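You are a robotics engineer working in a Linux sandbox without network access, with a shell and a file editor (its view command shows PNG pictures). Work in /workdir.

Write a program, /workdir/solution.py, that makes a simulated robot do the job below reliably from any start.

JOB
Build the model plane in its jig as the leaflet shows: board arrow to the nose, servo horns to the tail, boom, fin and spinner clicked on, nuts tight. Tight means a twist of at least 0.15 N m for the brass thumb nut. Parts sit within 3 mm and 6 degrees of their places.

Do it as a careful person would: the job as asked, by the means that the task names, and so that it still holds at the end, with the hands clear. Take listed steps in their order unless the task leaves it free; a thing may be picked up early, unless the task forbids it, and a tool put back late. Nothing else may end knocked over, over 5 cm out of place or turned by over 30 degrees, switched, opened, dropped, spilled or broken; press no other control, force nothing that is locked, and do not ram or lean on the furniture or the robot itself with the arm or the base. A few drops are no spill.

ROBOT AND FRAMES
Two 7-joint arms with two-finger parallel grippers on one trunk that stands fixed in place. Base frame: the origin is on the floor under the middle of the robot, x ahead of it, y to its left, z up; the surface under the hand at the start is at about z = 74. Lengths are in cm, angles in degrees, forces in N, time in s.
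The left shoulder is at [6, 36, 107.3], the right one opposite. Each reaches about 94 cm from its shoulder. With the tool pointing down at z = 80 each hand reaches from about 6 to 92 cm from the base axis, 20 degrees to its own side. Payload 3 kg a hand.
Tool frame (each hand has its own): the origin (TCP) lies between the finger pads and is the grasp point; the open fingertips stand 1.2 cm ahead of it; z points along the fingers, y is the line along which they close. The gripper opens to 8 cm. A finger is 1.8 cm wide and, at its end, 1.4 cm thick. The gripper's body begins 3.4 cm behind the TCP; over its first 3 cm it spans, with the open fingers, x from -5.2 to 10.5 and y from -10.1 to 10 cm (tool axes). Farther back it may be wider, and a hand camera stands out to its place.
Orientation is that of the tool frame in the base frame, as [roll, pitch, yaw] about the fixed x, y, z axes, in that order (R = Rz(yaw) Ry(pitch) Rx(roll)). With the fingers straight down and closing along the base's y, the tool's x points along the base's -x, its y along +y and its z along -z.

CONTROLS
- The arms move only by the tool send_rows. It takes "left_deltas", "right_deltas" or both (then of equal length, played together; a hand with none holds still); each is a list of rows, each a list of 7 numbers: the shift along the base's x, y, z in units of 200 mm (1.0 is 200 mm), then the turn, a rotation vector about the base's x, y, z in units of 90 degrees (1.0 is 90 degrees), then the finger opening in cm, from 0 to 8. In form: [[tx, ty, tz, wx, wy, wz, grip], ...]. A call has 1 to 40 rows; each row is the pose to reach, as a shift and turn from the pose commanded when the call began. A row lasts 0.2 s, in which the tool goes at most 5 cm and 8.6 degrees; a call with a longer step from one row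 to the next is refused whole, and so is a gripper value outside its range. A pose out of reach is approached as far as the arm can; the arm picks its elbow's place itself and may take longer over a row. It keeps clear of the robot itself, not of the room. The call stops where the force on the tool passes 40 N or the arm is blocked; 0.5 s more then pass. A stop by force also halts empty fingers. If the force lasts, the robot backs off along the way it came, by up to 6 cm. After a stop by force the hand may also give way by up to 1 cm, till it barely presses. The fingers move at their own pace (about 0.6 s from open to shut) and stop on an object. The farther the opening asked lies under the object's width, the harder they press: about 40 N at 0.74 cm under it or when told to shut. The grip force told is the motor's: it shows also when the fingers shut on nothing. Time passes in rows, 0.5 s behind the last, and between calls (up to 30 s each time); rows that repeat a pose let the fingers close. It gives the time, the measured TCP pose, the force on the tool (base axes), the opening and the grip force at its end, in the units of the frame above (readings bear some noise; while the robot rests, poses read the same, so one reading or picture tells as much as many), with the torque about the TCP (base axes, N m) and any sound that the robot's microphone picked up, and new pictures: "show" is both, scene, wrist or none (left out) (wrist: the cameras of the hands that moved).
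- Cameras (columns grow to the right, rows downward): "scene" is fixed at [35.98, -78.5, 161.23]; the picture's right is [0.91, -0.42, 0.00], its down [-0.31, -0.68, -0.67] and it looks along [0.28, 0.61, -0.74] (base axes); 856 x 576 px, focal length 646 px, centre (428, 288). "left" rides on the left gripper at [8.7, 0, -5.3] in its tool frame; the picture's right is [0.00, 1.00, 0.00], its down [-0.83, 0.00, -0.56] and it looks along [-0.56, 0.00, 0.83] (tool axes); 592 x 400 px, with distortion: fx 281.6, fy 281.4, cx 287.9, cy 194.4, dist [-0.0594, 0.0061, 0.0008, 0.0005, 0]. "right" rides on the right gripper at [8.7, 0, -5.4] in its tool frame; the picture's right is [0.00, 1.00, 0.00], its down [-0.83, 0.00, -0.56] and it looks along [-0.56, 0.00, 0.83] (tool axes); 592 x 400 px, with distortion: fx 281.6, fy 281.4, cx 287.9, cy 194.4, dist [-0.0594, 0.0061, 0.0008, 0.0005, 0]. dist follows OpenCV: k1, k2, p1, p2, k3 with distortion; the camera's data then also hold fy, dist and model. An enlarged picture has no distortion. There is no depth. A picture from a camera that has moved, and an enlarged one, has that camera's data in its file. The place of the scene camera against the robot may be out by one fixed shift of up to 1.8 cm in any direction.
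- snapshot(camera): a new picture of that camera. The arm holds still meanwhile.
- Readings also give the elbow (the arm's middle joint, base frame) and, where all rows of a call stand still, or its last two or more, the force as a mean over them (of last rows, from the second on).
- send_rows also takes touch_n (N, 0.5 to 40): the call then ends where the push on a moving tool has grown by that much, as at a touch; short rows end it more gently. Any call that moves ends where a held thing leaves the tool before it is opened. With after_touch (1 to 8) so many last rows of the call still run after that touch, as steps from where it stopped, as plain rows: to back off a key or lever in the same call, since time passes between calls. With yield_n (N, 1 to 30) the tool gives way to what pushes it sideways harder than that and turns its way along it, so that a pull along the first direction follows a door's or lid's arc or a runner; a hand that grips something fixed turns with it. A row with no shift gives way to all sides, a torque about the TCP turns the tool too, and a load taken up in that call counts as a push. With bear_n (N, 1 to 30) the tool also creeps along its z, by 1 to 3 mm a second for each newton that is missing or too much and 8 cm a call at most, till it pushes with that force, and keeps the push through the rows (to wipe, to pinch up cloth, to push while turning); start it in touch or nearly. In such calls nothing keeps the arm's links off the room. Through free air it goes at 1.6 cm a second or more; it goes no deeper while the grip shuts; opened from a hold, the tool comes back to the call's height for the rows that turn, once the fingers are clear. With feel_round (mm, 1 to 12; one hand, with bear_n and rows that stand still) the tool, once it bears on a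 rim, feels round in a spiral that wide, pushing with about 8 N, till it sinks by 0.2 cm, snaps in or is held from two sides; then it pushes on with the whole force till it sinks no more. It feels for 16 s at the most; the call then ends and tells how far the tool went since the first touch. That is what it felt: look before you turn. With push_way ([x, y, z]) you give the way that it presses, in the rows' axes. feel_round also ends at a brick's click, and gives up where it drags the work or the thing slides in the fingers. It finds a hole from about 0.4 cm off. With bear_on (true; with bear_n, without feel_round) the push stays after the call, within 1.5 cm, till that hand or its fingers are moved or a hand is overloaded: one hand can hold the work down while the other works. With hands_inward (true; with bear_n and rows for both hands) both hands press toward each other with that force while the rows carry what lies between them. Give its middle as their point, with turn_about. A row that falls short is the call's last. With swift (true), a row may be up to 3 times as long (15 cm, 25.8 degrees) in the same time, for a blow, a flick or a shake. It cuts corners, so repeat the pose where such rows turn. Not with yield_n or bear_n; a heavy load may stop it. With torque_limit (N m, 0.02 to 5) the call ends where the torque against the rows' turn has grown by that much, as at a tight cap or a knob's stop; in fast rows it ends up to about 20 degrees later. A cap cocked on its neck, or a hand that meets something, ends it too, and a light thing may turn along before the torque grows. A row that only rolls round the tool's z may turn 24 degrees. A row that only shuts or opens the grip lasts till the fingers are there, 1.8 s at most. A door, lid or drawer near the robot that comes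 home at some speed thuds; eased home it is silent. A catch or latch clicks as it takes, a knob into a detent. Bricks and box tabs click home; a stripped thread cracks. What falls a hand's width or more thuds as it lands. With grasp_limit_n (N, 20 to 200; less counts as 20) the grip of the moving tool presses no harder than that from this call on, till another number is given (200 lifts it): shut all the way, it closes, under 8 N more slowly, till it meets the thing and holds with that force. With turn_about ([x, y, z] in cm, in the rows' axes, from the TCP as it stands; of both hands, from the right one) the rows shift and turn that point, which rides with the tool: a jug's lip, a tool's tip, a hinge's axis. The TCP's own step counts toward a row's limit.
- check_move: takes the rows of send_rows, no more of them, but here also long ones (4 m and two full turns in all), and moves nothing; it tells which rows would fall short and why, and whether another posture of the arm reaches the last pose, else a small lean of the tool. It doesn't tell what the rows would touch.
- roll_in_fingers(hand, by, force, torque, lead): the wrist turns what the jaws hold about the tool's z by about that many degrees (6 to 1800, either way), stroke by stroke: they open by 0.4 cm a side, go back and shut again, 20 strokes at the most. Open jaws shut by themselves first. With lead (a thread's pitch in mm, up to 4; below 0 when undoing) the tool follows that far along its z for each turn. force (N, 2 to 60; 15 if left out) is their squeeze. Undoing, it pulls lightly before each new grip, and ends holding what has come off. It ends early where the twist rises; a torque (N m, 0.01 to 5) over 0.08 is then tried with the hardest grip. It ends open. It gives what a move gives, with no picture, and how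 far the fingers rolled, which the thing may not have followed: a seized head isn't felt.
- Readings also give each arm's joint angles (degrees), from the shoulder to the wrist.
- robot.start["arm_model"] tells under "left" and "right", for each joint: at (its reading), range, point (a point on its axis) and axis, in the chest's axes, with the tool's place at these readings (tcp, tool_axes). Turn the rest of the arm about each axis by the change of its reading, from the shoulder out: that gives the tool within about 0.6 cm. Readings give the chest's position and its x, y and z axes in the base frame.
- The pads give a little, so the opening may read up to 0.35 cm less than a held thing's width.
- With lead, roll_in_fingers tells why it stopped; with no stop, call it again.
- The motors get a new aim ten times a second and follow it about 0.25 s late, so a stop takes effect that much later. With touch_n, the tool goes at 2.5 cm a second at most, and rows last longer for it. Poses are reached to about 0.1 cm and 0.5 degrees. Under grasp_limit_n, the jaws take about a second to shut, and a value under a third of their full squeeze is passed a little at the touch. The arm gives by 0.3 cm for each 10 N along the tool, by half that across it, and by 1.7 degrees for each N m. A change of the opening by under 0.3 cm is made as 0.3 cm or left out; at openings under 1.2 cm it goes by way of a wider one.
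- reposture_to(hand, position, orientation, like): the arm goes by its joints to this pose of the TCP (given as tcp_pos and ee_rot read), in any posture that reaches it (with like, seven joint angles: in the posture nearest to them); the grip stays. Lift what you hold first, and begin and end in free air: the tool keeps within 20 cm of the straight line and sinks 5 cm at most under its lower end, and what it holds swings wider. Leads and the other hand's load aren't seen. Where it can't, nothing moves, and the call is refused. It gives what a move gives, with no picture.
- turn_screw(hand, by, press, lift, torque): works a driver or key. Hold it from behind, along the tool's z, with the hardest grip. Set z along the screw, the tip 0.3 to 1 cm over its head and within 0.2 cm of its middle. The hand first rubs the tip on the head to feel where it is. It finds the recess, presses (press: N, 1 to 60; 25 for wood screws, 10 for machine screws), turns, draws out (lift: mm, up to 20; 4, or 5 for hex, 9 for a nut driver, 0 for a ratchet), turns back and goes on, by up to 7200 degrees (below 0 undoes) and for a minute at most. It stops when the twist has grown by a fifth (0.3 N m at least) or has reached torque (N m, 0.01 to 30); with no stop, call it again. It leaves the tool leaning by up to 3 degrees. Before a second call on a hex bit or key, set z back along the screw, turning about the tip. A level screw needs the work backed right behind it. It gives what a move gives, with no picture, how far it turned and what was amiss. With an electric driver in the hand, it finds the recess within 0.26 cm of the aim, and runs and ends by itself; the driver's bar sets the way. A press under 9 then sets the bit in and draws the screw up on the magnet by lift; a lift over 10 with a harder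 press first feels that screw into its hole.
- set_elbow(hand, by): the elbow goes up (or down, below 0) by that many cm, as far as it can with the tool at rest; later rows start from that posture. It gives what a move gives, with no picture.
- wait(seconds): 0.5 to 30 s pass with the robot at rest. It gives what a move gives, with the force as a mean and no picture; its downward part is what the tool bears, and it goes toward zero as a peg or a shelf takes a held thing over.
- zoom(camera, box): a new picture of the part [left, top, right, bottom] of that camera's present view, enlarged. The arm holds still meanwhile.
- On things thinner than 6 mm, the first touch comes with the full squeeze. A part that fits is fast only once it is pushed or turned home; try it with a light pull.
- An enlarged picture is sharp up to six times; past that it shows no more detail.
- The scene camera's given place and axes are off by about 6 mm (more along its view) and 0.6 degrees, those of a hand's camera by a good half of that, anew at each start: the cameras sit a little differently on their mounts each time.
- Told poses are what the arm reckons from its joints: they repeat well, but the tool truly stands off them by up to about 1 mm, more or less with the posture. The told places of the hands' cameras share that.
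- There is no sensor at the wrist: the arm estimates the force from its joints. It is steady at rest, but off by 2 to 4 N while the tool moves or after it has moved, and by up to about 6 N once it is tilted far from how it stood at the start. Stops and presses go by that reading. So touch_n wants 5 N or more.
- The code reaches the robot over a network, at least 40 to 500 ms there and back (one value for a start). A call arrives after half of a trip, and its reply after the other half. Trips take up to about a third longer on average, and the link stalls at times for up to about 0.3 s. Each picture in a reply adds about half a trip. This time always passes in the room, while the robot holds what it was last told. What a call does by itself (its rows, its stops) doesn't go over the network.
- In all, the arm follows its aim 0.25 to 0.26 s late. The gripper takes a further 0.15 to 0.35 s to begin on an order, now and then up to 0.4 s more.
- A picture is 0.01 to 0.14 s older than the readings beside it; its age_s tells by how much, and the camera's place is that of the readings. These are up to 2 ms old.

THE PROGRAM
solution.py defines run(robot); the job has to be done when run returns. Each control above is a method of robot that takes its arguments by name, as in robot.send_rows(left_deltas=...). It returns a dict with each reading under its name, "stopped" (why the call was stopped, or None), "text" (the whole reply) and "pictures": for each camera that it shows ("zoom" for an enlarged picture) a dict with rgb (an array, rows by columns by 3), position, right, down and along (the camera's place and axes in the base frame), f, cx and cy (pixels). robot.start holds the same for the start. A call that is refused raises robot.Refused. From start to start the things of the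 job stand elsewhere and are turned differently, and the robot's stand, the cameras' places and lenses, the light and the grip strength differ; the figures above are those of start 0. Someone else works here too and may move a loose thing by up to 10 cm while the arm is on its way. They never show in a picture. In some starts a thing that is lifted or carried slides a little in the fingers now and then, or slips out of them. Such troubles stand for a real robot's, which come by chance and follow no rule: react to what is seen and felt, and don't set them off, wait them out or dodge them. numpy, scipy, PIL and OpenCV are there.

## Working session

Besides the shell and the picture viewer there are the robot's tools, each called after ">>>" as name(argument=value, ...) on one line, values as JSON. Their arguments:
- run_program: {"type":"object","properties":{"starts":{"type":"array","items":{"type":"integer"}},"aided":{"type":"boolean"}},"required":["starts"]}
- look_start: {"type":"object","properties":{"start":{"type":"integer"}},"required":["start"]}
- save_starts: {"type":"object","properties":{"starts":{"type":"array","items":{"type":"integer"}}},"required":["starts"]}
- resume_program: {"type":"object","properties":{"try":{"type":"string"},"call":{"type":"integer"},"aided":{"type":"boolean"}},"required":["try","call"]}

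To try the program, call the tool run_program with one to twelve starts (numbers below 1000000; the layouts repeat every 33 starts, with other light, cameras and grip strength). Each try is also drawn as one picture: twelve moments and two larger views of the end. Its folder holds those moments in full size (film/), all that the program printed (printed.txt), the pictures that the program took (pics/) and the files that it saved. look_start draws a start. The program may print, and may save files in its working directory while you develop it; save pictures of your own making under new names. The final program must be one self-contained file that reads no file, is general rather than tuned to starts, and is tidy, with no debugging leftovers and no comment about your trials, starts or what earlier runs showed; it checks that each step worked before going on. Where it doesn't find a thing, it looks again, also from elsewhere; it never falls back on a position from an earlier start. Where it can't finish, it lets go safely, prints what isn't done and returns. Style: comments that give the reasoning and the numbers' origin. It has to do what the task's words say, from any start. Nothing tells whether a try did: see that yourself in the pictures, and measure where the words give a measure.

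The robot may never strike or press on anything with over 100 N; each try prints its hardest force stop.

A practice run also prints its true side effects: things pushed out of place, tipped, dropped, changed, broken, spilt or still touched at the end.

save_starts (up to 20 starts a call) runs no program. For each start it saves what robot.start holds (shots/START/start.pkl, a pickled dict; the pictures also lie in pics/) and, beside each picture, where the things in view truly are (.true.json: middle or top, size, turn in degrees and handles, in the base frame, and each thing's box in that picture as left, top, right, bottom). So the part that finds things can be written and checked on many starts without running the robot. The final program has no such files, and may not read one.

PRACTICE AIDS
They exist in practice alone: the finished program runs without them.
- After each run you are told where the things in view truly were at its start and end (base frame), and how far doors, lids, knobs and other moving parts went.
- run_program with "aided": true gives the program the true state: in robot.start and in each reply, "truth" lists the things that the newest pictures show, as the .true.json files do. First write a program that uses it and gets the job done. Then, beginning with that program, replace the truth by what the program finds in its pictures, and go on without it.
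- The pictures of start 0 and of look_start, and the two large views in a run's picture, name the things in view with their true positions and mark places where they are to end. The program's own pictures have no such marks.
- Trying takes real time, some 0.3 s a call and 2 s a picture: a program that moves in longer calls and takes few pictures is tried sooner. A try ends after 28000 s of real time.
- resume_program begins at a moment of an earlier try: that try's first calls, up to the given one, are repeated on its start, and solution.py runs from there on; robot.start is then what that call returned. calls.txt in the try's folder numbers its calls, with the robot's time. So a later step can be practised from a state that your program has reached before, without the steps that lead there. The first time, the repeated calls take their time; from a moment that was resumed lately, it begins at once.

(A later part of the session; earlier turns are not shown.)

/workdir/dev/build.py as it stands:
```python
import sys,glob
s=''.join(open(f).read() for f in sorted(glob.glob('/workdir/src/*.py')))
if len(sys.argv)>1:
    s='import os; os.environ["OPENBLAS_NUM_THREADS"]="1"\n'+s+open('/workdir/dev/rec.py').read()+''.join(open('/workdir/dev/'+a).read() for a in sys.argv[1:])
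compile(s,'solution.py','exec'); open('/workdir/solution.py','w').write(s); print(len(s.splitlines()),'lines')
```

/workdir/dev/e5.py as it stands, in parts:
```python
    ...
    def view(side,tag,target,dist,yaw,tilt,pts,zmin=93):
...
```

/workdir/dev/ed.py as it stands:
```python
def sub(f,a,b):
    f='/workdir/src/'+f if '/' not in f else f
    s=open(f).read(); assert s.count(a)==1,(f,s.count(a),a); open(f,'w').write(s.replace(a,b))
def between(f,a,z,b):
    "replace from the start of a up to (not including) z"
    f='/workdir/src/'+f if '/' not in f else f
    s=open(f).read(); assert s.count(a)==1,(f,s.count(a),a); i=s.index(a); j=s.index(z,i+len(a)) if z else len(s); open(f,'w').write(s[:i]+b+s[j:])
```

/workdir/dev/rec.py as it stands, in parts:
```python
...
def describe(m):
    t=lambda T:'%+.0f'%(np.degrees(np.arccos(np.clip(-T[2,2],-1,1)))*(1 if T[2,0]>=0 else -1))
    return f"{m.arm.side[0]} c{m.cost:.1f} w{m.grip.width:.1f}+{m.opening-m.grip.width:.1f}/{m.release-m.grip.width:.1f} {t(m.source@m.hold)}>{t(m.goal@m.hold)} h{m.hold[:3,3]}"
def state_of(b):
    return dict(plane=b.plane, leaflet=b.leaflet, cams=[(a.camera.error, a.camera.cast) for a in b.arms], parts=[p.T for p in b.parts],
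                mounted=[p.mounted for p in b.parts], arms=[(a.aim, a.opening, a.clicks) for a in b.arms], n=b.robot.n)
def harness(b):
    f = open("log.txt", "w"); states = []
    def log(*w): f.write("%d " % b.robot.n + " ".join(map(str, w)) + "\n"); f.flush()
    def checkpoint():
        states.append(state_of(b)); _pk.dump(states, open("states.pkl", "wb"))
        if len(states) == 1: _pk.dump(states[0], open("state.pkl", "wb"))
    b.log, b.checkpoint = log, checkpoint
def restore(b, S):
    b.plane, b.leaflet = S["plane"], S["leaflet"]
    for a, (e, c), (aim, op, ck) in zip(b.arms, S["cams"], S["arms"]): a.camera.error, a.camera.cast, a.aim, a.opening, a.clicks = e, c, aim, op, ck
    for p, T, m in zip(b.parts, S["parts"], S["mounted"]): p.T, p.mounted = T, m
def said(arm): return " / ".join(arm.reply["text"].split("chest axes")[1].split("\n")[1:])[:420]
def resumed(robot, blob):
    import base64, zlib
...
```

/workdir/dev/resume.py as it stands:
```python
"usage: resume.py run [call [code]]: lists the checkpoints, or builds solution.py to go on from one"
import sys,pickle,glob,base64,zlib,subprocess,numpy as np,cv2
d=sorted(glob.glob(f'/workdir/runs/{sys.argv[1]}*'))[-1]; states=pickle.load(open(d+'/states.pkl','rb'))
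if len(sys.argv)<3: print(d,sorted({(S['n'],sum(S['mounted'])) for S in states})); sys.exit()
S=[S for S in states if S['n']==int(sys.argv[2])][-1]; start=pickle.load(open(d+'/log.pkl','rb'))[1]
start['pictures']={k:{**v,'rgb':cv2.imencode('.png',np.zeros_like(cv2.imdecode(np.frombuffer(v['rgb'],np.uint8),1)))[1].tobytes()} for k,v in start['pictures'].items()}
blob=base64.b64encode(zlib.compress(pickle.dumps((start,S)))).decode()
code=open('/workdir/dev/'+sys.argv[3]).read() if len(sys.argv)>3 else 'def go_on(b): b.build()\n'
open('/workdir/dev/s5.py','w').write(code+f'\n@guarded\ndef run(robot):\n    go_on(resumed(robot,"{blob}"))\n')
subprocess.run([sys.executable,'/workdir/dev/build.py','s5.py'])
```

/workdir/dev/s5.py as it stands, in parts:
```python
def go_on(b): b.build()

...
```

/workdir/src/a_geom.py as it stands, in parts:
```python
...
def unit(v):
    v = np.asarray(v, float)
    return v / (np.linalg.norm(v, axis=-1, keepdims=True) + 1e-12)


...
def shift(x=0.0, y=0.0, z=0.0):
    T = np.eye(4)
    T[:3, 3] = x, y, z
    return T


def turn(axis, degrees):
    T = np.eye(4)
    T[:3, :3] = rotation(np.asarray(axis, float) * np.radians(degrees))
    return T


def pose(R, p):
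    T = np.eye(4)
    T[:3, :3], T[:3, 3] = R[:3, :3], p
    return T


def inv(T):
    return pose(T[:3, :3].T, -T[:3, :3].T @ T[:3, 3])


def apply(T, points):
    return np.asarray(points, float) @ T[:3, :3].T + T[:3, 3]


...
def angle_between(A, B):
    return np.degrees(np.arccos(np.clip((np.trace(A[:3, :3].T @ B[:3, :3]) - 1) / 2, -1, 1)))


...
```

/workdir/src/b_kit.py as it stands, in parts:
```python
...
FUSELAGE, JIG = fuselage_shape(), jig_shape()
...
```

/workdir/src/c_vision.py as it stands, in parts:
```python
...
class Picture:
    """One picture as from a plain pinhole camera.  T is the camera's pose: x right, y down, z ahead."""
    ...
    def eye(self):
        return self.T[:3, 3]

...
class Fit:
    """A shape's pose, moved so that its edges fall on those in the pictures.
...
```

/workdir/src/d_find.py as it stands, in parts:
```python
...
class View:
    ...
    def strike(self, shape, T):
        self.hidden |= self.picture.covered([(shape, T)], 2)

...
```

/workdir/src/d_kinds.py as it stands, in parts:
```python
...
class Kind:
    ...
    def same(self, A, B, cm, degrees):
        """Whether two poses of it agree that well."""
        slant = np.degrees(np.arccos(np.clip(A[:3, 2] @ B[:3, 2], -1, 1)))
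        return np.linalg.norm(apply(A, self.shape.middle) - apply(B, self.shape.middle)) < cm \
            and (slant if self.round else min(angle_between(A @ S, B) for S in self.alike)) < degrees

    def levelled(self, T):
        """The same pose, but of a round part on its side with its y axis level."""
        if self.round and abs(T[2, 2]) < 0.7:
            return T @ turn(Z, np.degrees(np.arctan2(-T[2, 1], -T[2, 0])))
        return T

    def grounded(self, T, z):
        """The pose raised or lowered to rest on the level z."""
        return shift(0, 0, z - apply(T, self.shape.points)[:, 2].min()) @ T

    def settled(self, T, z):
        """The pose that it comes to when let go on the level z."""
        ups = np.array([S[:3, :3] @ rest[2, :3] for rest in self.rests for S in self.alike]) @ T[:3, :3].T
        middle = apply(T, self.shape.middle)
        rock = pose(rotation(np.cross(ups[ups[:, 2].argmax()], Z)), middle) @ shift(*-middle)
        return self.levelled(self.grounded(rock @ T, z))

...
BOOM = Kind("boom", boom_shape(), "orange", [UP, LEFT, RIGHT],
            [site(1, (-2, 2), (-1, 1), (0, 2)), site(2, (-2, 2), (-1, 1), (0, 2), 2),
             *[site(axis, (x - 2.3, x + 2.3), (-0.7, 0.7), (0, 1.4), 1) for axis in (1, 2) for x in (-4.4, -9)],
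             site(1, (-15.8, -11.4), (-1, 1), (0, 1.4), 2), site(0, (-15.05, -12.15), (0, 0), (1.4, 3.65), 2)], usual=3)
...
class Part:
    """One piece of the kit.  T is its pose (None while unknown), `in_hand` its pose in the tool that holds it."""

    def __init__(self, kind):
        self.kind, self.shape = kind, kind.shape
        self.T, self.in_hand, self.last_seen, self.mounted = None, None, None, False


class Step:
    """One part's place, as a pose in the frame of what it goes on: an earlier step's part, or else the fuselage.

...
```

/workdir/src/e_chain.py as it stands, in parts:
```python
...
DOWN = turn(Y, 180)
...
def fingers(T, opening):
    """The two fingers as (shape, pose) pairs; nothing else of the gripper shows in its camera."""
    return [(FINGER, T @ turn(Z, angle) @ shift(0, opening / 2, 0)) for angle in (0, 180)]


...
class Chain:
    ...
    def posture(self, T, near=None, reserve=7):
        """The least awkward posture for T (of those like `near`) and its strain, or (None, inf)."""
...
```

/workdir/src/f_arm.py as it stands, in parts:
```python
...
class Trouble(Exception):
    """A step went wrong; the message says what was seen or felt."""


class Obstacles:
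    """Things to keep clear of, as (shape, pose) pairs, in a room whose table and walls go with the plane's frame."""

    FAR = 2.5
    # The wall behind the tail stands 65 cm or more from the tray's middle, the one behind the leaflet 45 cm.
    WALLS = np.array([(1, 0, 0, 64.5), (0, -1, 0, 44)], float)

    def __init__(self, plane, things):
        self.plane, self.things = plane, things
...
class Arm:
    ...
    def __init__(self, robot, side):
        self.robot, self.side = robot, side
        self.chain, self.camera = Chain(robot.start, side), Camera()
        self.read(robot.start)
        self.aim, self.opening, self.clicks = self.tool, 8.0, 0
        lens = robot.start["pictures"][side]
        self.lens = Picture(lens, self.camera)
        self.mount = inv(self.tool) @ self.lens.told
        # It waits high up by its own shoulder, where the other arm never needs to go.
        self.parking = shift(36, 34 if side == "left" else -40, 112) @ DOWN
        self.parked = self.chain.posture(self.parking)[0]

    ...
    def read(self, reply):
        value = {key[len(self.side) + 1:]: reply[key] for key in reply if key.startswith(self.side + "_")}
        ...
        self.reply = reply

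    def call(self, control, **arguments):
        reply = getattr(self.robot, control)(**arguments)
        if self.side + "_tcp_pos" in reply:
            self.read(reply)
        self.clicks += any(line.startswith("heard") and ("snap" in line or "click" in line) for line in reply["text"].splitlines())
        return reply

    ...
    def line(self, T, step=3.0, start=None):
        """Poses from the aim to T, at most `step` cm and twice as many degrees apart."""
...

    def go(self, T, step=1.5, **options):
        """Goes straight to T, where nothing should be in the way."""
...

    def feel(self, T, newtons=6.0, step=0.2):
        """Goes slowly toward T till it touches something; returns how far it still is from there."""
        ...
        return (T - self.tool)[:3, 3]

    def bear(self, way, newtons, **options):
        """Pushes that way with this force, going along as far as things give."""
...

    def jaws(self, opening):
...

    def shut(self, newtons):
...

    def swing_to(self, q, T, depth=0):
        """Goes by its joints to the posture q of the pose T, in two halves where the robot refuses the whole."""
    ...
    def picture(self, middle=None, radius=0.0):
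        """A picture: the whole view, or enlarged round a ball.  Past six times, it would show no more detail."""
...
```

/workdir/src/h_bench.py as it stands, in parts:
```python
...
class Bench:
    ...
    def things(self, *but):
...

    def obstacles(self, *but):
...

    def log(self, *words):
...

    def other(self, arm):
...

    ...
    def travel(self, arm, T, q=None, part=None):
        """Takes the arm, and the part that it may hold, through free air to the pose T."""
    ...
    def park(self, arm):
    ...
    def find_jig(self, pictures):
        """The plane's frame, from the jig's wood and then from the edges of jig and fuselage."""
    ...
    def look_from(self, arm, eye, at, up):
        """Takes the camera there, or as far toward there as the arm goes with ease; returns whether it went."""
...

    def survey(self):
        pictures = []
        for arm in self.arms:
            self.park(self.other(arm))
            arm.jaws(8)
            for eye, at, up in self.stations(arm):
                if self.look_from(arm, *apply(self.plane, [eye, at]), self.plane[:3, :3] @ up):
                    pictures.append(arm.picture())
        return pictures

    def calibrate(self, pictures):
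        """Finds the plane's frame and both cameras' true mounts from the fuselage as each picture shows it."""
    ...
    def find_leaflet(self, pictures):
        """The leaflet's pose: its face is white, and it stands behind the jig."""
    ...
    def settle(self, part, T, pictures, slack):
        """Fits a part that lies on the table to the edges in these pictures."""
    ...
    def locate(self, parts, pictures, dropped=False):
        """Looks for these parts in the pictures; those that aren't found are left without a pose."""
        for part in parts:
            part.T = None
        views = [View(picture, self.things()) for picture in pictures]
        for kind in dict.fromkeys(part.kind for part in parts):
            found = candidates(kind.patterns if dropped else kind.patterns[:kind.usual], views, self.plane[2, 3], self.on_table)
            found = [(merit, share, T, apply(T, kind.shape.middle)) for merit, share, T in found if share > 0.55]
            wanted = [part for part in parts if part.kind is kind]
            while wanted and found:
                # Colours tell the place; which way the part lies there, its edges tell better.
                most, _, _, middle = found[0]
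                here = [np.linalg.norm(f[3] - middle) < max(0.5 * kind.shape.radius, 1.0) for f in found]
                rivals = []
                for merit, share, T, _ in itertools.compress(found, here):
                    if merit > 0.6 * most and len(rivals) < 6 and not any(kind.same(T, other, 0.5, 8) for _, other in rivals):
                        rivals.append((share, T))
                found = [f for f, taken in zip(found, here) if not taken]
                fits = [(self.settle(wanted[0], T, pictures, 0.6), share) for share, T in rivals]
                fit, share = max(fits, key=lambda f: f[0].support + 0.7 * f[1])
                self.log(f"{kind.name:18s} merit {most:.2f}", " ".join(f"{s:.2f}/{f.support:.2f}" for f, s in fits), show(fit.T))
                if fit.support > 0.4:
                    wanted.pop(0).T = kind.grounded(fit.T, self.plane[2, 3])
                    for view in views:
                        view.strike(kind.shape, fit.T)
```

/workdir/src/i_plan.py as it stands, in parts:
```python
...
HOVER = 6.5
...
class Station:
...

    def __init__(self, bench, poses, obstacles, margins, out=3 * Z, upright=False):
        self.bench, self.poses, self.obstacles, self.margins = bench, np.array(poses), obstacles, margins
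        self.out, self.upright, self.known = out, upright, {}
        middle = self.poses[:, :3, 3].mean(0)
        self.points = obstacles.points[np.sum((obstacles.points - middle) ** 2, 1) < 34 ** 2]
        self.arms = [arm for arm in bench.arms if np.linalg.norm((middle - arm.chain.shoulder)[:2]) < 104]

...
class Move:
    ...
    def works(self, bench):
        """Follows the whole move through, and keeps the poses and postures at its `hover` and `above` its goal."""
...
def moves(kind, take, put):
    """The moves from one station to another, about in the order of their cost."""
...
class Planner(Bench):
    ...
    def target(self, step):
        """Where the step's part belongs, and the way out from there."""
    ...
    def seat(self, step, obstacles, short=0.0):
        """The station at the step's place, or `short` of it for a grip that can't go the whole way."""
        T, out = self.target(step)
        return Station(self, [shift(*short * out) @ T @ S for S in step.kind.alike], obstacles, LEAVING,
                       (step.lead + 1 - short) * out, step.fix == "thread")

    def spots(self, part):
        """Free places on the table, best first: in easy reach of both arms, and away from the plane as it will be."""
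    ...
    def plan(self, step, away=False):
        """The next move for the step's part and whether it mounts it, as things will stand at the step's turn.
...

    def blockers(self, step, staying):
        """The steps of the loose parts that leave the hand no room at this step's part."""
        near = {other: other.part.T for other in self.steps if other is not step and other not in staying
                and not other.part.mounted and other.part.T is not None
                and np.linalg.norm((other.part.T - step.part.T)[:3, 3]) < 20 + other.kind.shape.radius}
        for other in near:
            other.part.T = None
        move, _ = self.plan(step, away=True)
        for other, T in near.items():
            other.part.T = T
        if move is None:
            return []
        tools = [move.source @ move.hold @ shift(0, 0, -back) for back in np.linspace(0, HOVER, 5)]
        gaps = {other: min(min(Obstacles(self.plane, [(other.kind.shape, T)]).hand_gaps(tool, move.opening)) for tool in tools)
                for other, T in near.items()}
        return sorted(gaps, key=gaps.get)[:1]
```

```bash
cd /workdir && cat > src/j_job.py <<'E'


# ----------------------------------------------------------------------------------------------
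# The job: taking parts, setting them down or in place, and checking each of these.
# ----------------------------------------------------------------------------------------------

class Job(Planner):
    def take_stock(self):
        """Finds the jig, the leaflet and the parts, and how the cameras truly sit."""
        self.plane = self.find_jig([Picture(self.robot.start["pictures"][arm.side], arm.camera, fingers(arm.tool, arm.gap))
                                    for arm in self.arms])
        # Nothing on the bench is higher than the leaflet's 25 cm, so these moves need no map.
        for x, y, z in ((46, 24, 112), (38, 26, 122), (56, 28, 116)):
            if self.plane is None:
                for arm, s in zip(self.arms, (1, -1)):
                    T = shift(x, s * y, z) @ DOWN
                    arm.swing_to(arm.chain.posture(T)[0], T)
                self.plane = self.find_jig([arm.picture() for arm in self.arms])
        if self.plane is None:
            raise Trouble("the jig wasn't found")
        pictures = []
        for round in range(3):
            pictures += self.survey(round)
            if self.calibrate(pictures):
                self.leaflet = self.find_leaflet(pictures)
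                self.locate([part for part in self.parts if part.T is None], pictures, dropped=round > 0)
                if self.leaflet is not None and all(part.T is not None for part in self.parts):
                    return
        if self.leaflet is None:
            raise Trouble("the fuselage and the leaflet didn't both show clearly")

    def views(self, arm, part, T, near):
        """Pictures of a part in the pose T: a close one round the point `near`, and a whole one if the part is large."""
        if part.shape.radius < 4:
            return [arm.picture(apply(T, part.shape.middle), part.shape.radius + 0.3)]
        return [arm.picture(near, 3.0), arm.picture()]

    def search(self, part):
        """Looks for a part that isn't where it was thought to be: round where it was last, then all over the table."""
        if part.last_seen is not None:
            near, pictures = np.r_[part.last_seen[:2], self.plane[2, 3]], []
            arm = min(self.arms, key=lambda arm: np.linalg.norm(arm.chain.shoulder - near))
            self.park(self.other(arm))
            arm.jaws(8)
            for angle in (0, 70, -70):
                side = apply(turn(Z, angle), unit((arm.chain.shoulder - near) * (1, 1, 0)))
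                if self.look_from(arm, near + 28 * Z + 10 * side, near, side):
                    pictures.append(arm.picture())
                    if len(pictures) > 1 and self.locate([part], pictures, dropped=True):
                        return
        if not any(self.locate([part], self.survey(round), dropped=True) for round in range(3)):
            raise Failure(f"the {part.kind.name} wasn't found")

    def sight(self, arm, part, move, T, slack):
        """The pose of a part that is about to be taken, from a close look; it was thought to be T."""
        site = move.grip.T[:3, 3]
        fit = self.settle(part, T, self.views(arm, part, T, apply(T, site)), slack)
        self.log("  sight", f"{fit.support:.2f}/{fit.count}", fit.moved[:3], np.degrees(fit.moved[3:]))
        if fit.support < 0.45:
            part.lose(apply(T, part.shape.middle))
            raise Trouble("it isn't where it was")
        if part.kind.round and abs(T[2, 2]) > 0.7:
            # A round part shows no turn about its axis.
            fit.T = shift(*(apply(fit.T, site) - apply(T, site))) @ T
        part.T = part.kind.grounded(part.kind.nearest(fit.T, T), apply(T, part.shape.points)[:, 2].min())
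        if not part.kind.same(part.T, T, 0.8 * slack, 10 * slack):
            raise Trouble("it has moved a little")
        return part.T

    def take(self, part, move):
        """Grips a part.  As it may be moved meanwhile, it is looked at again just before the jaws shut."""
        arm, site = move.arm, move.grip.T[:3, 3]
        self.park(self.other(arm))
        self.travel(arm, *move.hover)
        arm.jaws(move.opening)
        tool = self.sight(arm, part, move, move.source, 0.5) @ move.hold
        arm.go(tool @ shift(0, 0, -3.0))
        left = np.linalg.norm(arm.feel(tool, 8, 0.4))
        if left > 0.25:
            raise Trouble(f"the hand touched something {left:.1f} cm early")
        self.sight(arm, part, move, part.T, 0.35)
        arm.shut(part.kind.squeeze)
        self.log("  shut", "gap %.2f of %.2f" % (arm.gap, move.grip.width), arm.reply[arm.side + "_grasp_force"])
        # The pads give by up to 0.35 cm, and a round part sinks into their grooves.
        if not -0.55 < arm.gap - move.grip.width < 0.15:
            raise Trouble(f"the jaws shut to {arm.gap:.1f} cm, not {move.grip.width:.1f} cm")
        # Shutting centres the part between the pads and turns its faces square to them.
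        off = apply(inv(arm.tool) @ part.T, site) - apply(inv(move.hold), site)
        part.in_hand = shift(*off * (1, 0, 1)) @ inv(move.hold)

    def check_hold(self, arm, part, pictures):
        """Measures how the part sits in the fingers.  It can slide along the pads and turn about their normal."""
        T, others = arm.tool @ part.in_hand, self.things(part)
        firm = Fit(part.shape, T, pictures, (0.07, 0.06, 0.07, 0.7, 1.0, 0.7), 0.25, arm.tool, arm.tool[:3, 3], others)
        slid = Fit(part.shape, T, pictures, (0.5, 0.06, 0.5, 1.0, 10, 1.0), 1.0, arm.tool, arm.tool[:3, 3], others)
        fit = slid if slid.support > firm.support + 0.06 else firm
        self.log("  hold", f"{firm.support:.2f} {slid.support:.2f}/{firm.count}", firm.moved[:3], np.degrees(firm.moved[3:]), slid.moved[:3], np.degrees(slid.moved[3:]))
        if fit.support < 0.4:
            raise Trouble("it doesn't show in the fingers as it should")
        part.in_hand = inv(arm.tool) @ fit.T

    def base_seen(self, step, pictures, part_pose):
        """How far off these pictures show what the step's part goes on: this takes out the arm's own error."""
        base, where = step.on and step.on.part, self.target(step)[0][:3, 3]
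        shape, T = (base.shape, base.T) if base else (FUSELAGE, self.plane)
        others = [thing for thing in self.things(step.part, base) if thing[0] is not shape] + [(step.kind.shape, part_pose)]
        fit = Fit(shape, T, pictures, (0.12, 0.12, 0.1, *[0.7 if base else 0.2] * 3), 0.3, pivot=where, others=others)
        self.log("  base", f"{fit.support:.2f}/{fit.count}", fit.moved[:3], np.degrees(fit.moved[3:]), np.sqrt(np.diag(fit.covariance))[:3] * 10)
        return fit.T @ inv(T) if fit.support > 0.35 else np.eye(4)

    def let_go(self, arm, part, opening):
        part.T, part.in_hand = arm.tool @ part.in_hand, None
        arm.jaws(opening)
        arm.go(arm.aim @ shift(0, 0, -HOVER / 2), 0.6)

    def set_down(self, part, move, T):
        """Sets the held part down on the table, in about the pose T."""
        arm = move.arm
        self.travel(arm, shift(0, 0, 3) @ T @ move.hold, part=part)
        self.check_hold(arm, part, self.views(arm, part, arm.tool @ part.in_hand, arm.tool[:3, 3]))
        tool = part.kind.grounded(T @ move.hold @ part.in_hand, self.plane[2, 3] + 0.04) @ inv(part.in_hand)
        arm.go(shift(0, 0, 0.8) @ tool, 1.0)
        left = arm.feel(tool)
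        self.log("  down", left)
        self.let_go(arm, part, move.release)
        part.T = part.kind.settled(part.T, self.plane[2, 3])

    def insert(self, step, move):
        """Brings the held part onto its pegs or into its pocket, aiming by pictures that show both."""
        arm, part = move.arm, step.part
        seat, out = self.target(step)
        self.travel(arm, *move.above, part=part)
        for attempt in range(3):
            pictures = self.views(arm, part, arm.tool @ part.in_hand, arm.tool[:3, 3])
            pictures += [arm.picture(seat[:3, 3] + step.lead / 2 * out, 4.5)] if len(pictures) < 2 else []
            self.check_hold(arm, part, pictures)
            goal = self.base_seen(step, pictures, arm.tool @ part.in_hand) @ move.goal
            tool, way = goal @ inv(part.in_hand), np.linalg.norm(move.put.out) - 1
            arm.go(shift(*(way + 0.4) * out) @ tool, 0.4)
            left = -arm.feel(tool) @ out
            self.log("  in", "left %.2f of %.2f" % (left, way), arm.force, (arm.reply["stopped"] or "")[:60], arm.clicks)
            if left > 0.15 and step.fix != "thread":
                arm.bear(-out, 12, **({"feel_round": 3} if left > way - 0.45 else {}))
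                left = (arm.tool - tool)[:3, 3] @ out
                self.log("  on", "left %.2f" % left, apply(inv(tool), arm.tool[:3, 3]), arm.force, arm.clicks, said(arm))
            # A nut sinks 0.4 cm over the stud's tip before it meets the thread.
            if left < way - (0.25 if step.fix == "thread" else 0.45):
                return
            arm.go(shift(*(way + 1) * out) @ tool, 0.5)
        raise Trouble("it doesn't go in")

    def press(self, arm, step, clicks):
        """Pushes the held part home; one that has to click, harder each time till it does."""
        for newtons in (14, 22, 30) if step.fix == "click" else (8,):
            if arm.clicks == clicks:
                arm.bear(-self.target(step)[1], newtons)
                self.log("  press", newtons, arm.tool[:3, 3], arm.force, said(arm))

    def tighten(self, arm):
        """Runs a nut down its 1 mm thread.  0.25 N m leaves room for the wrist's error over the 0.15 asked for."""
        for _ in range(6):
            reply = arm.call("roll_in_fingers", hand=arm.side, by=1800, force=15, torque=0.25, lead=1.0)
            arm.aim, arm.opening = arm.tool, arm.gap
            self.log("  roll", arm.tool[:3, 3], arm.gap, said(arm))
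            if reply["stopped"]:
                return "torque asked" in reply["stopped"]
        return False

    def check_seat(self, arm, step):
        """Looks at the part in its place, and returns how far out it stands along its way in."""
        part, (seat, out) = step.part, self.target(step)
        pictures = self.views(arm, part, part.T, seat[:3, 3])
        pictures += [arm.picture(seat[:3, 3], 4.5)] if len(pictures) < 2 else []
        drift = self.base_seen(step, pictures, part.T)
        seat = drift @ part.kind.nearest(seat, part.T)
        axes = pose(np.c_[unit(np.cross(self.plane[:3, 1], out)), self.plane[:3, 1], out], (0, 0, 0))
        others = [(shape, drift @ T) for shape, T in self.things(part)]
        fit = Fit(part.shape, seat, pictures, (0.06, 0.06, 0.4, 1.5, 1.5, 1.5), 0.7, axes, seat[:3, 3], others)
        self.log("  seat", f"{fit.support:.2f}/{fit.count}", fit.moved[:3], np.degrees(fit.moved[3:]))
        if fit.support < 0.4:
            part.lose(seat[:3, 3])
            raise Trouble("it doesn't show in its place")
        part.T = inv(drift) @ fit.T
        return fit.moved[2]

    def mount(self, step, move):
        """Puts the held part in its place and makes it fast.  What isn't home then is gripped anew and pushed on."""
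        part, clicks = step.part, sum(arm.clicks for arm in self.arms)
        self.insert(step, move)
        for again in range(4):
            arm = move.arm
            if step.fix == "thread":
                fast = self.tighten(arm)
            else:
                if again or step.fix == "click" and not move.put.short:
                    self.press(arm, step, clicks - self.other(arm).clicks)
                fast = step.fix is None or sum(arm.clicks for arm in self.arms) > clicks
            self.let_go(arm, part, move.release)
            # The task allows 0.3 cm; a picture tells the depth to about 0.1.
            part.mounted = self.check_seat(arm, step) < 0.22 and fast
            if part.mounted:
                return
            move = self.second_grip(step)
            if move is None or again == 3:
                raise Failure(f"the {part.kind.name} doesn't go home")
            self.log(step.kind.name, "again", describe(move))
            self.take(part, move)

    def advance(self, step, mounting, waiting=()):
        """Brings the step's part to where it can be mounted from and, if asked to, mounts it.
        If other steps are `waiting` for the room that the part takes up, it only goes out of their way."""
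        part = step.part
        for _ in range(12):
            if part.T is None:
                self.search(part)
            move, last = self.plan(step, away=bool(waiting))
            if move is None:
                blockers = self.blockers(step, waiting)
                self.log(step.kind.name, "blocked by", [other.kind.name for other in blockers])
                if not blockers:
                    raise Failure(f"the {part.kind.name} lies where no hand can take it")
                self.advance(blockers[0], False, (*waiting, step))
                continue
            if last and not mounting:
                return
            self.log(step.kind.name, "mount" if last else "stop", describe(move))
            try:
                self.take(part, move)
                if last:
                    return self.mount(step, move)
                self.set_down(part, move, move.goal)
                self.checkpoint()
                if waiting:
                    return
            except Trouble as trouble:
                print(f"{part.kind.name}: {trouble}")
                self.log("  TROUBLE", trouble)
                self.recover(part, move)
                self.checkpoint()
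        raise Failure(f"the {part.kind.name} gave trouble time after time")

    def recover(self, part, move):
        """After a trouble: a part that is still held goes back to where it lay, and a lost one is looked for."""
        arm = move.arm
        if part.in_hand is None:
            arm.jaws(move.opening)
            if np.linalg.norm((arm.tool - move.source @ move.hold)[:3, 3]) < HOVER - 1:
                arm.go(move.hover[0], 0.8)
            return
        if arm.gap > 0.5:
            try:
                return self.set_down(part, move, move.source)
            except Trouble:
                if arm.gap > 0.5:
                    raise
        part.lose(arm.tool[:3, 3])

    def build(self):
        for k, step in enumerate(self.steps):
            if not step.part.mounted:
                # From the boom on, the plane overhangs the table: first clear away what would be caught under it.
                for later in self.steps[k + 1:] if step.kind is BOOM else ():
                    self.advance(later, False)
                    self.checkpoint()
                self.advance(step, True)
                self.checkpoint()

    def finish(self):
        for arm in self.arms:
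            self.park(arm)

    def checkpoint(self):
        pass
E
python - <<'E'
exec(open('dev/ed.py').read())
sub('f_arm.py','''class Obstacles:''','''class Failure(Exception):
    """The job can't go on."""


class Obstacles:''')
sub('f_arm.py','"""A step went wrong; the message says what was seen or felt."""','"""A step went wrong and may be tried again; the message says what was seen or felt."""')
sub('d_kinds.py','''    def levelled(self, T):''','''    def nearest(self, T, to):
        """Of the poses that look like T, the one that is turned most like `to`."""
        return min((T @ S for S in self.alike), key=lambda A: angle_between(A, to))

    def levelled(self, T):''')
sub('d_kinds.py','''None, None, None, False
''','''None, None, None, False

    def lose(self, near):
        self.T, self.in_hand, self.last_seen = None, None, near
''')
sub('i_plan.py','''out=3 * Z, upright=False):
        self.bench, self.poses, self.obstacles, self.margins = bench, np.array(poses), obstacles, margins
        self.out, self.upright, self.known = out, upright, {}''','''out=3 * Z, upright=False, short=0.0):
        self.bench, self.poses, self.obstacles, self.margins = bench, np.array(poses), obstacles, margins
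        self.out, self.upright, self.short, self.known = out, upright, short, {}''')
sub('i_plan.py','''(step.lead + 1 - short) * out, step.fix == "thread")''','''(step.lead + 1 - short) * out, step.fix == "thread", short)''')
sub('i_plan.py','''    def blockers(self''','''    def second_grip(self, step):
        """A move that takes the step's part where it stands, not quite home, with room to push it on."""
        part, (T, out), obstacles = step.part, self.target(step), self.obstacles(step.part)
        proud = (part.T - T)[:3, 3] @ out
        for short in (0, 0.15, 0.55) if proud > 0.8 else (0, 0.15):
            seat = self.seat(step, obstacles, short)
            for move in itertools.islice((m for m in moves(part.kind, seat, seat) if m.source is m.goal), 12):
                if move.works(self):
                    move.source = shift(*(proud - short) * out) @ move.goal
                    return move
        return None

    def blockers(self''')
sub('h_bench.py','''    def survey(self):
        pictures = []''','''    def survey(self, round):
        """Pictures of the whole table.  Later rounds look from aside, behind and under what hid a thing before."""
        pictures, aside = [], np.array([(0, 0, 0), (7, -9, -8), (-7, 5, -8)][round])''')
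sub('h_bench.py','apply(self.plane, [eye, at])','apply(self.plane, [eye + aside, at])')
sub('h_bench.py','''        """Looks for these parts in the pictures; those that aren't found are left without a pose."""''','''        """Looks for these parts in the pictures; returns whether all were found.  The others are left without a pose."""''')
sub('h_bench.py','''                        view.strike(kind.shape, fit.T)
''','''                        view.strike(kind.shape, fit.T)
        return all(part.T is not None for part in parts)
''')
open('dev/s3.py','w').write('''
@guarded
def run(robot):
    b = Job(robot); harness(b); b.take_stock(); b.checkpoint(); b.build(); b.finish(); print("DONE")
''')
sub('dev/resume.py',"def go_on(b): b.build()","def go_on(b): b.build(); b.finish(); print(\"DONE\")")
E
cat dev/s1.py dev/g2.py
```

```text
def stock(robot):
    b = Bench(robot); lines = []
    b.log = lambda *w: lines.append(" ".join(map(str, w)))
    b.plane = b.find_jig([Picture(robot.start["pictures"][a.side], a.camera, fingers(a.tool, 8)) for a in b.arms])
    P = b.survey()
    ok = b.calibrate(P); b.leaflet = b.find_leaflet(P); b.locate(b.parts, P)
    print(ok, b.leaflet is not None, "missing", [p.kind.name for p in b.parts if p.T is None])
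    open("log.txt", "w").write("\n".join(lines))
    _pk.dump(dict(plane=b.plane, leaflet=b.leaflet, cams=[(a.camera.error, a.camera.cast) for a in b.arms], parts=[p.T for p in b.parts]), open("state.pkl", "wb"))
    return b
@guarded
def run(robot):
    stock(robot)
exec(open('/workdir/dev/lib.py').read())
def desc(m):
    t=lambda T:'%+.0f'%(np.degrees(np.arccos(np.clip(-T[2,2],-1,1)))*(1 if T[2,0]>=0 else -1))
    return f"{m.arm.side[0]} c{m.cost:.1f} w{m.grip.width:.1f}+{m.opening-m.grip.width:.1f}/{m.release-m.grip.width:.1f} {t(m.source@m.hold)}>{t(m.goal@m.hold)} h{m.hold[:3,3]}"
def sim(r,verbose):
    b=bench_of(r); out=[]; t0=time.time(); total=0; bad=set()
    def go(st,mount):
        nonlocal total
        p=st.part
        if p.T is None or st in bad: bad.add(st); return
        line=''; t=time.time(); n=0; at=show(inv(b.plane)@p.T); at=np.r_[apply(inv(b.plane),apply(p.T,p.shape.middle))[:2],at[5]].round()
        for k in range(4):
            m,final=b.plan(st)
            if m is None: line+=' FAIL'; bad.add(st); break
            if final and not mount: break
            line+=' | '+desc(m); p.T=p.kind.settled(m.goal,b.plane[2,3]); n+=1
            if final: break
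        total+=n
        if not final or n>2 or m.cost>5 or time.time()-t>15: out.append(f"{st.kind.name}{at}:{n}{'FAIL' if not final else ' c%.1f'%m.cost} {time.time()-t:.0f}s")
        if verbose and line: print(f"{st.kind.name[:9]:9s} {time.time()-t:4.1f}s",line,flush=True)
    for i,st in enumerate(b.steps):
        if st.kind is BOOM:
            for later in b.steps[i+1:]: go(later,False)
        go(st,True); st.part.T=b.target(st)[0]; st.part.mounted=True
    print(r,'%.0fs'%(time.time()-t0),total,'moves',' '.join(out),flush=True)
for r in sys.argv[1:]: sim(r,len(sys.argv)==2)
```

```bash
cd /workdir && python - <<'E'
exec(open('dev/ed.py').read())
sub('f_arm.py','self.aim, self.opening, self.clicks = self.tool, 8.0, 0','self.aim, self.opening, self.clicked = self.tool, 8.0, False')
sub('f_arm.py','''self.clicks += any(line.startswith("heard") and ("snap" in line or "click" in line) for line in reply["text"].splitlines())''','''self.clicked |= any(sound in str(reply.get("heard")) for sound in ("snap", "click"))''')
sub('d_kinds.py','''"""One piece of the kit.  T is its pose (None while unknown), `in_hand` its pose in the tool that holds it."""''','''"""One piece of the kit.  T is its pose (None while unknown), `in_hand` its pose in the tool that holds it.
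    `pushes` counts how often it was let go in its place without being home."""''')
sub('d_kinds.py','''        self.T, self.in_hand, self.last_seen, self.mounted = None, None, None, False
''','''        self.T, self.in_hand, self.last_seen, self.pushes, self.mounted = None, None, None, 0, False
''')
sub('d_kinds.py','self.T, self.in_hand, self.last_seen = None, None, near','self.T, self.in_hand, self.last_seen, self.pushes = None, None, near, 0')
between('j_job.py','    def press(','    def tighten(','''    def press(self, arm, step):
        """Pushes the held part home; one that has to click, harder each time till it does."""
        for newtons in (14, 22, 30) if step.fix == "click" else (8,):
            if not arm.clicked:
                arm.bear(-self.target(step)[1], newtons)
                self.log("  press", newtons, arm.tool[:3, 3], arm.force, said(arm))

''')
between('j_job.py','    def mount(','    def advance(','''    def mount(self, step, move):
        """Puts the held part in its place, or pushes it on there, and checks that it is home and fast."""
        arm, part = move.arm, step.part
        arm.clicked = False
        if not part.pushes:
            self.insert(step, move)
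        if step.fix == "thread":
            fast = self.tighten(arm)
        else:
            if part.pushes or step.fix == "click" and not move.put.short:
                self.press(arm, step)
            fast = arm.clicked and step.fix == "click"
        part.pushes += 1
        self.let_go(arm, part, move.release)
        proud = self.check_seat(arm, step)
        # The task allows 0.3 cm; a picture tells the depth to about 0.1.
        if fast and proud > 0.4:
            raise Failure(f"the {part.kind.name} is stuck {proud:.1f} cm short of its place")
        part.mounted = fast or step.fix is None and proud < 0.22

''')
sub('j_job.py','''            move, last = self.plan(step, away=bool(waiting))
''','''            # What doesn't go home when it is pushed on twice is taken out and put in anew.
            move, last = part.pushes in (1, 2) and self.second_grip(step), True
            if not move:
                part.pushes = 0
                move, last = self.plan(step, away=bool(waiting))
''')
sub('j_job.py','''                if last:
                    return self.mount(step, move)
                self.set_down(part, move, move.goal)
                self.checkpoint()
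                if waiting:
                    return
''','''                if last:
                    self.mount(step, move)
                else:
                    self.set_down(part, move, move.goal)
                self.checkpoint()
                if part.mounted or waiting:
                    return
''')
sub('j_job.py','''                return self.set_down(part, move, move.source)
''','''                T, table = move.source, self.plane[2, 3]
                if apply(T, part.shape.points)[:, 2].min() > table + 0.3:
                    T = part.kind.grounded(shift(*self.spots(part)[0] - apply(T, part.shape.middle)) @ T, table)
                part.pushes = 0
                return self.set_down(part, move, T)
''')
sub('j_job.py','''a part that is still held goes back to where it lay, and''','''a part that is still held goes back to the table, and''')
sub('j_job.py','''                self.advance(step, True)
                self.checkpoint()
''','''                self.advance(step, True)
''')
s=open('src/j_job.py').read().replace('arm.clicks','arm.clicked'); open('src/j_job.py','w').write(s)
s=open('dev/rec.py').read().replace('a.clicks) for a in b.arms], n=','0) for a in b.arms], pushes=[p.pushes for p in b.parts], seen=[p.last_seen for p in b.parts], n=').replace('a.opening, a.clicks = e, c, aim, op, ck','a.opening = e, c, aim, op').replace('''p.T, p.mounted = T, m
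''','''p.T, p.mounted = T, m
    for p, k, s in zip(b.parts, S.get("pushes", []), S.get("seen", [])): p.pushes, p.last_seen = k, s
'''); open('dev/rec.py','w').write(s)
open('dev/s1.py','w').write('''
@guarded
def run(robot):
    b = Job(robot); harness(b); b.take_stock(); b.checkpoint()
    print("missing", [p.kind.name for p in b.parts if p.T is None])
''')
E
python dev/build.py s1.py
```

```text
2099 lines
```

>>> run_program(starts=[34])

```text
start 34: the program ran to its end; ended at 50 s after 30 calls; force stops 0; side effects: none; picture: runs/030_start34/film.png
truly, at the start (base frame, cm): yellow battery middle [44.5, 23.7, 75.1], turned 174.0 degrees; purple receiver middle [81.7, 24.9, 74.9], turned -25.0 degrees; tail servo middle [47.8, 39.2, 75.8], turned -45.0 degrees; tail servo middle [69.1, 24.1, 75.8], turned 67.0 degrees; blue spacer middle [51.6, 25.1, 74.6], turned 78.0 degrees; blue spacer middle [52.3, 17.1, 74.6], turned 59.0 degrees; blue spacer middle [51.2, 10.0, 74.6], turned -142.0 degrees; blue spacer middle [50.1, 29.3, 74.6], turned -15.0 degrees; controller board middle [60.8, -39.4, 74.5], turned -91.0 degrees; cardboard tailplane middle [54.1, 50.9, 74.6], turned 45.0 degrees; green-tipped wing middle [37.0, -7.2, 75.5], turned -92.0 degrees; red-tipped wing middle [61.1, -24.1, 75.5], turned -159.0 degrees; wing bridge middle [70.3, 11.6, 74.4], turned 167.0 degrees; red motor middle [44.9, -19.8, 76.7], turned 155.0 degrees; small propeller middle [80.4, 42.5, 74.5], turned 139.0 degrees; tail boom middle [62.6, 34.0, 75.0], turned 23.0 degrees
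truly, at the end (base frame, cm): yellow battery middle [44.5, 23.7, 75.1], turned 174.0 degrees; purple receiver middle [81.7, 24.9, 74.9], turned -25.0 degrees; tail servo middle [47.8, 39.2, 75.8], turned -45.0 degrees; tail servo middle [69.1, 24.1, 75.8], turned 67.0 degrees; blue spacer middle [51.6, 25.1, 74.6], turned 78.0 degrees; blue spacer middle [52.3, 17.1, 74.6], turned 59.0 degrees; blue spacer middle [51.2, 10.0, 74.6], turned -142.0 degrees; blue spacer middle [50.1, 29.3, 74.6], turned -15.0 degrees; controller board middle [60.8, -39.4, 74.5], turned -91.0 degrees; cardboard tailplane middle [54.1, 50.9, 74.6], turned 45.0 degrees; green-tipped wing middle [37.0, -7.2, 75.5], turned -92.0 degrees; red-tipped wing middle [61.1, -24.1, 75.5], turned -159.0 degrees; wing bridge middle [70.3, 11.6, 74.4], turned 167.0 degrees; red motor middle [44.9, -19.8, 76.7], turned 155.0 degrees; small propeller middle [80.4, 42.5, 74.5], turned 139.0 degrees; tail boom middle [62.6, 34.0, 75.0], turned 23.0 degrees
missing []
30 calls, sim 49 s, real 45 s
```

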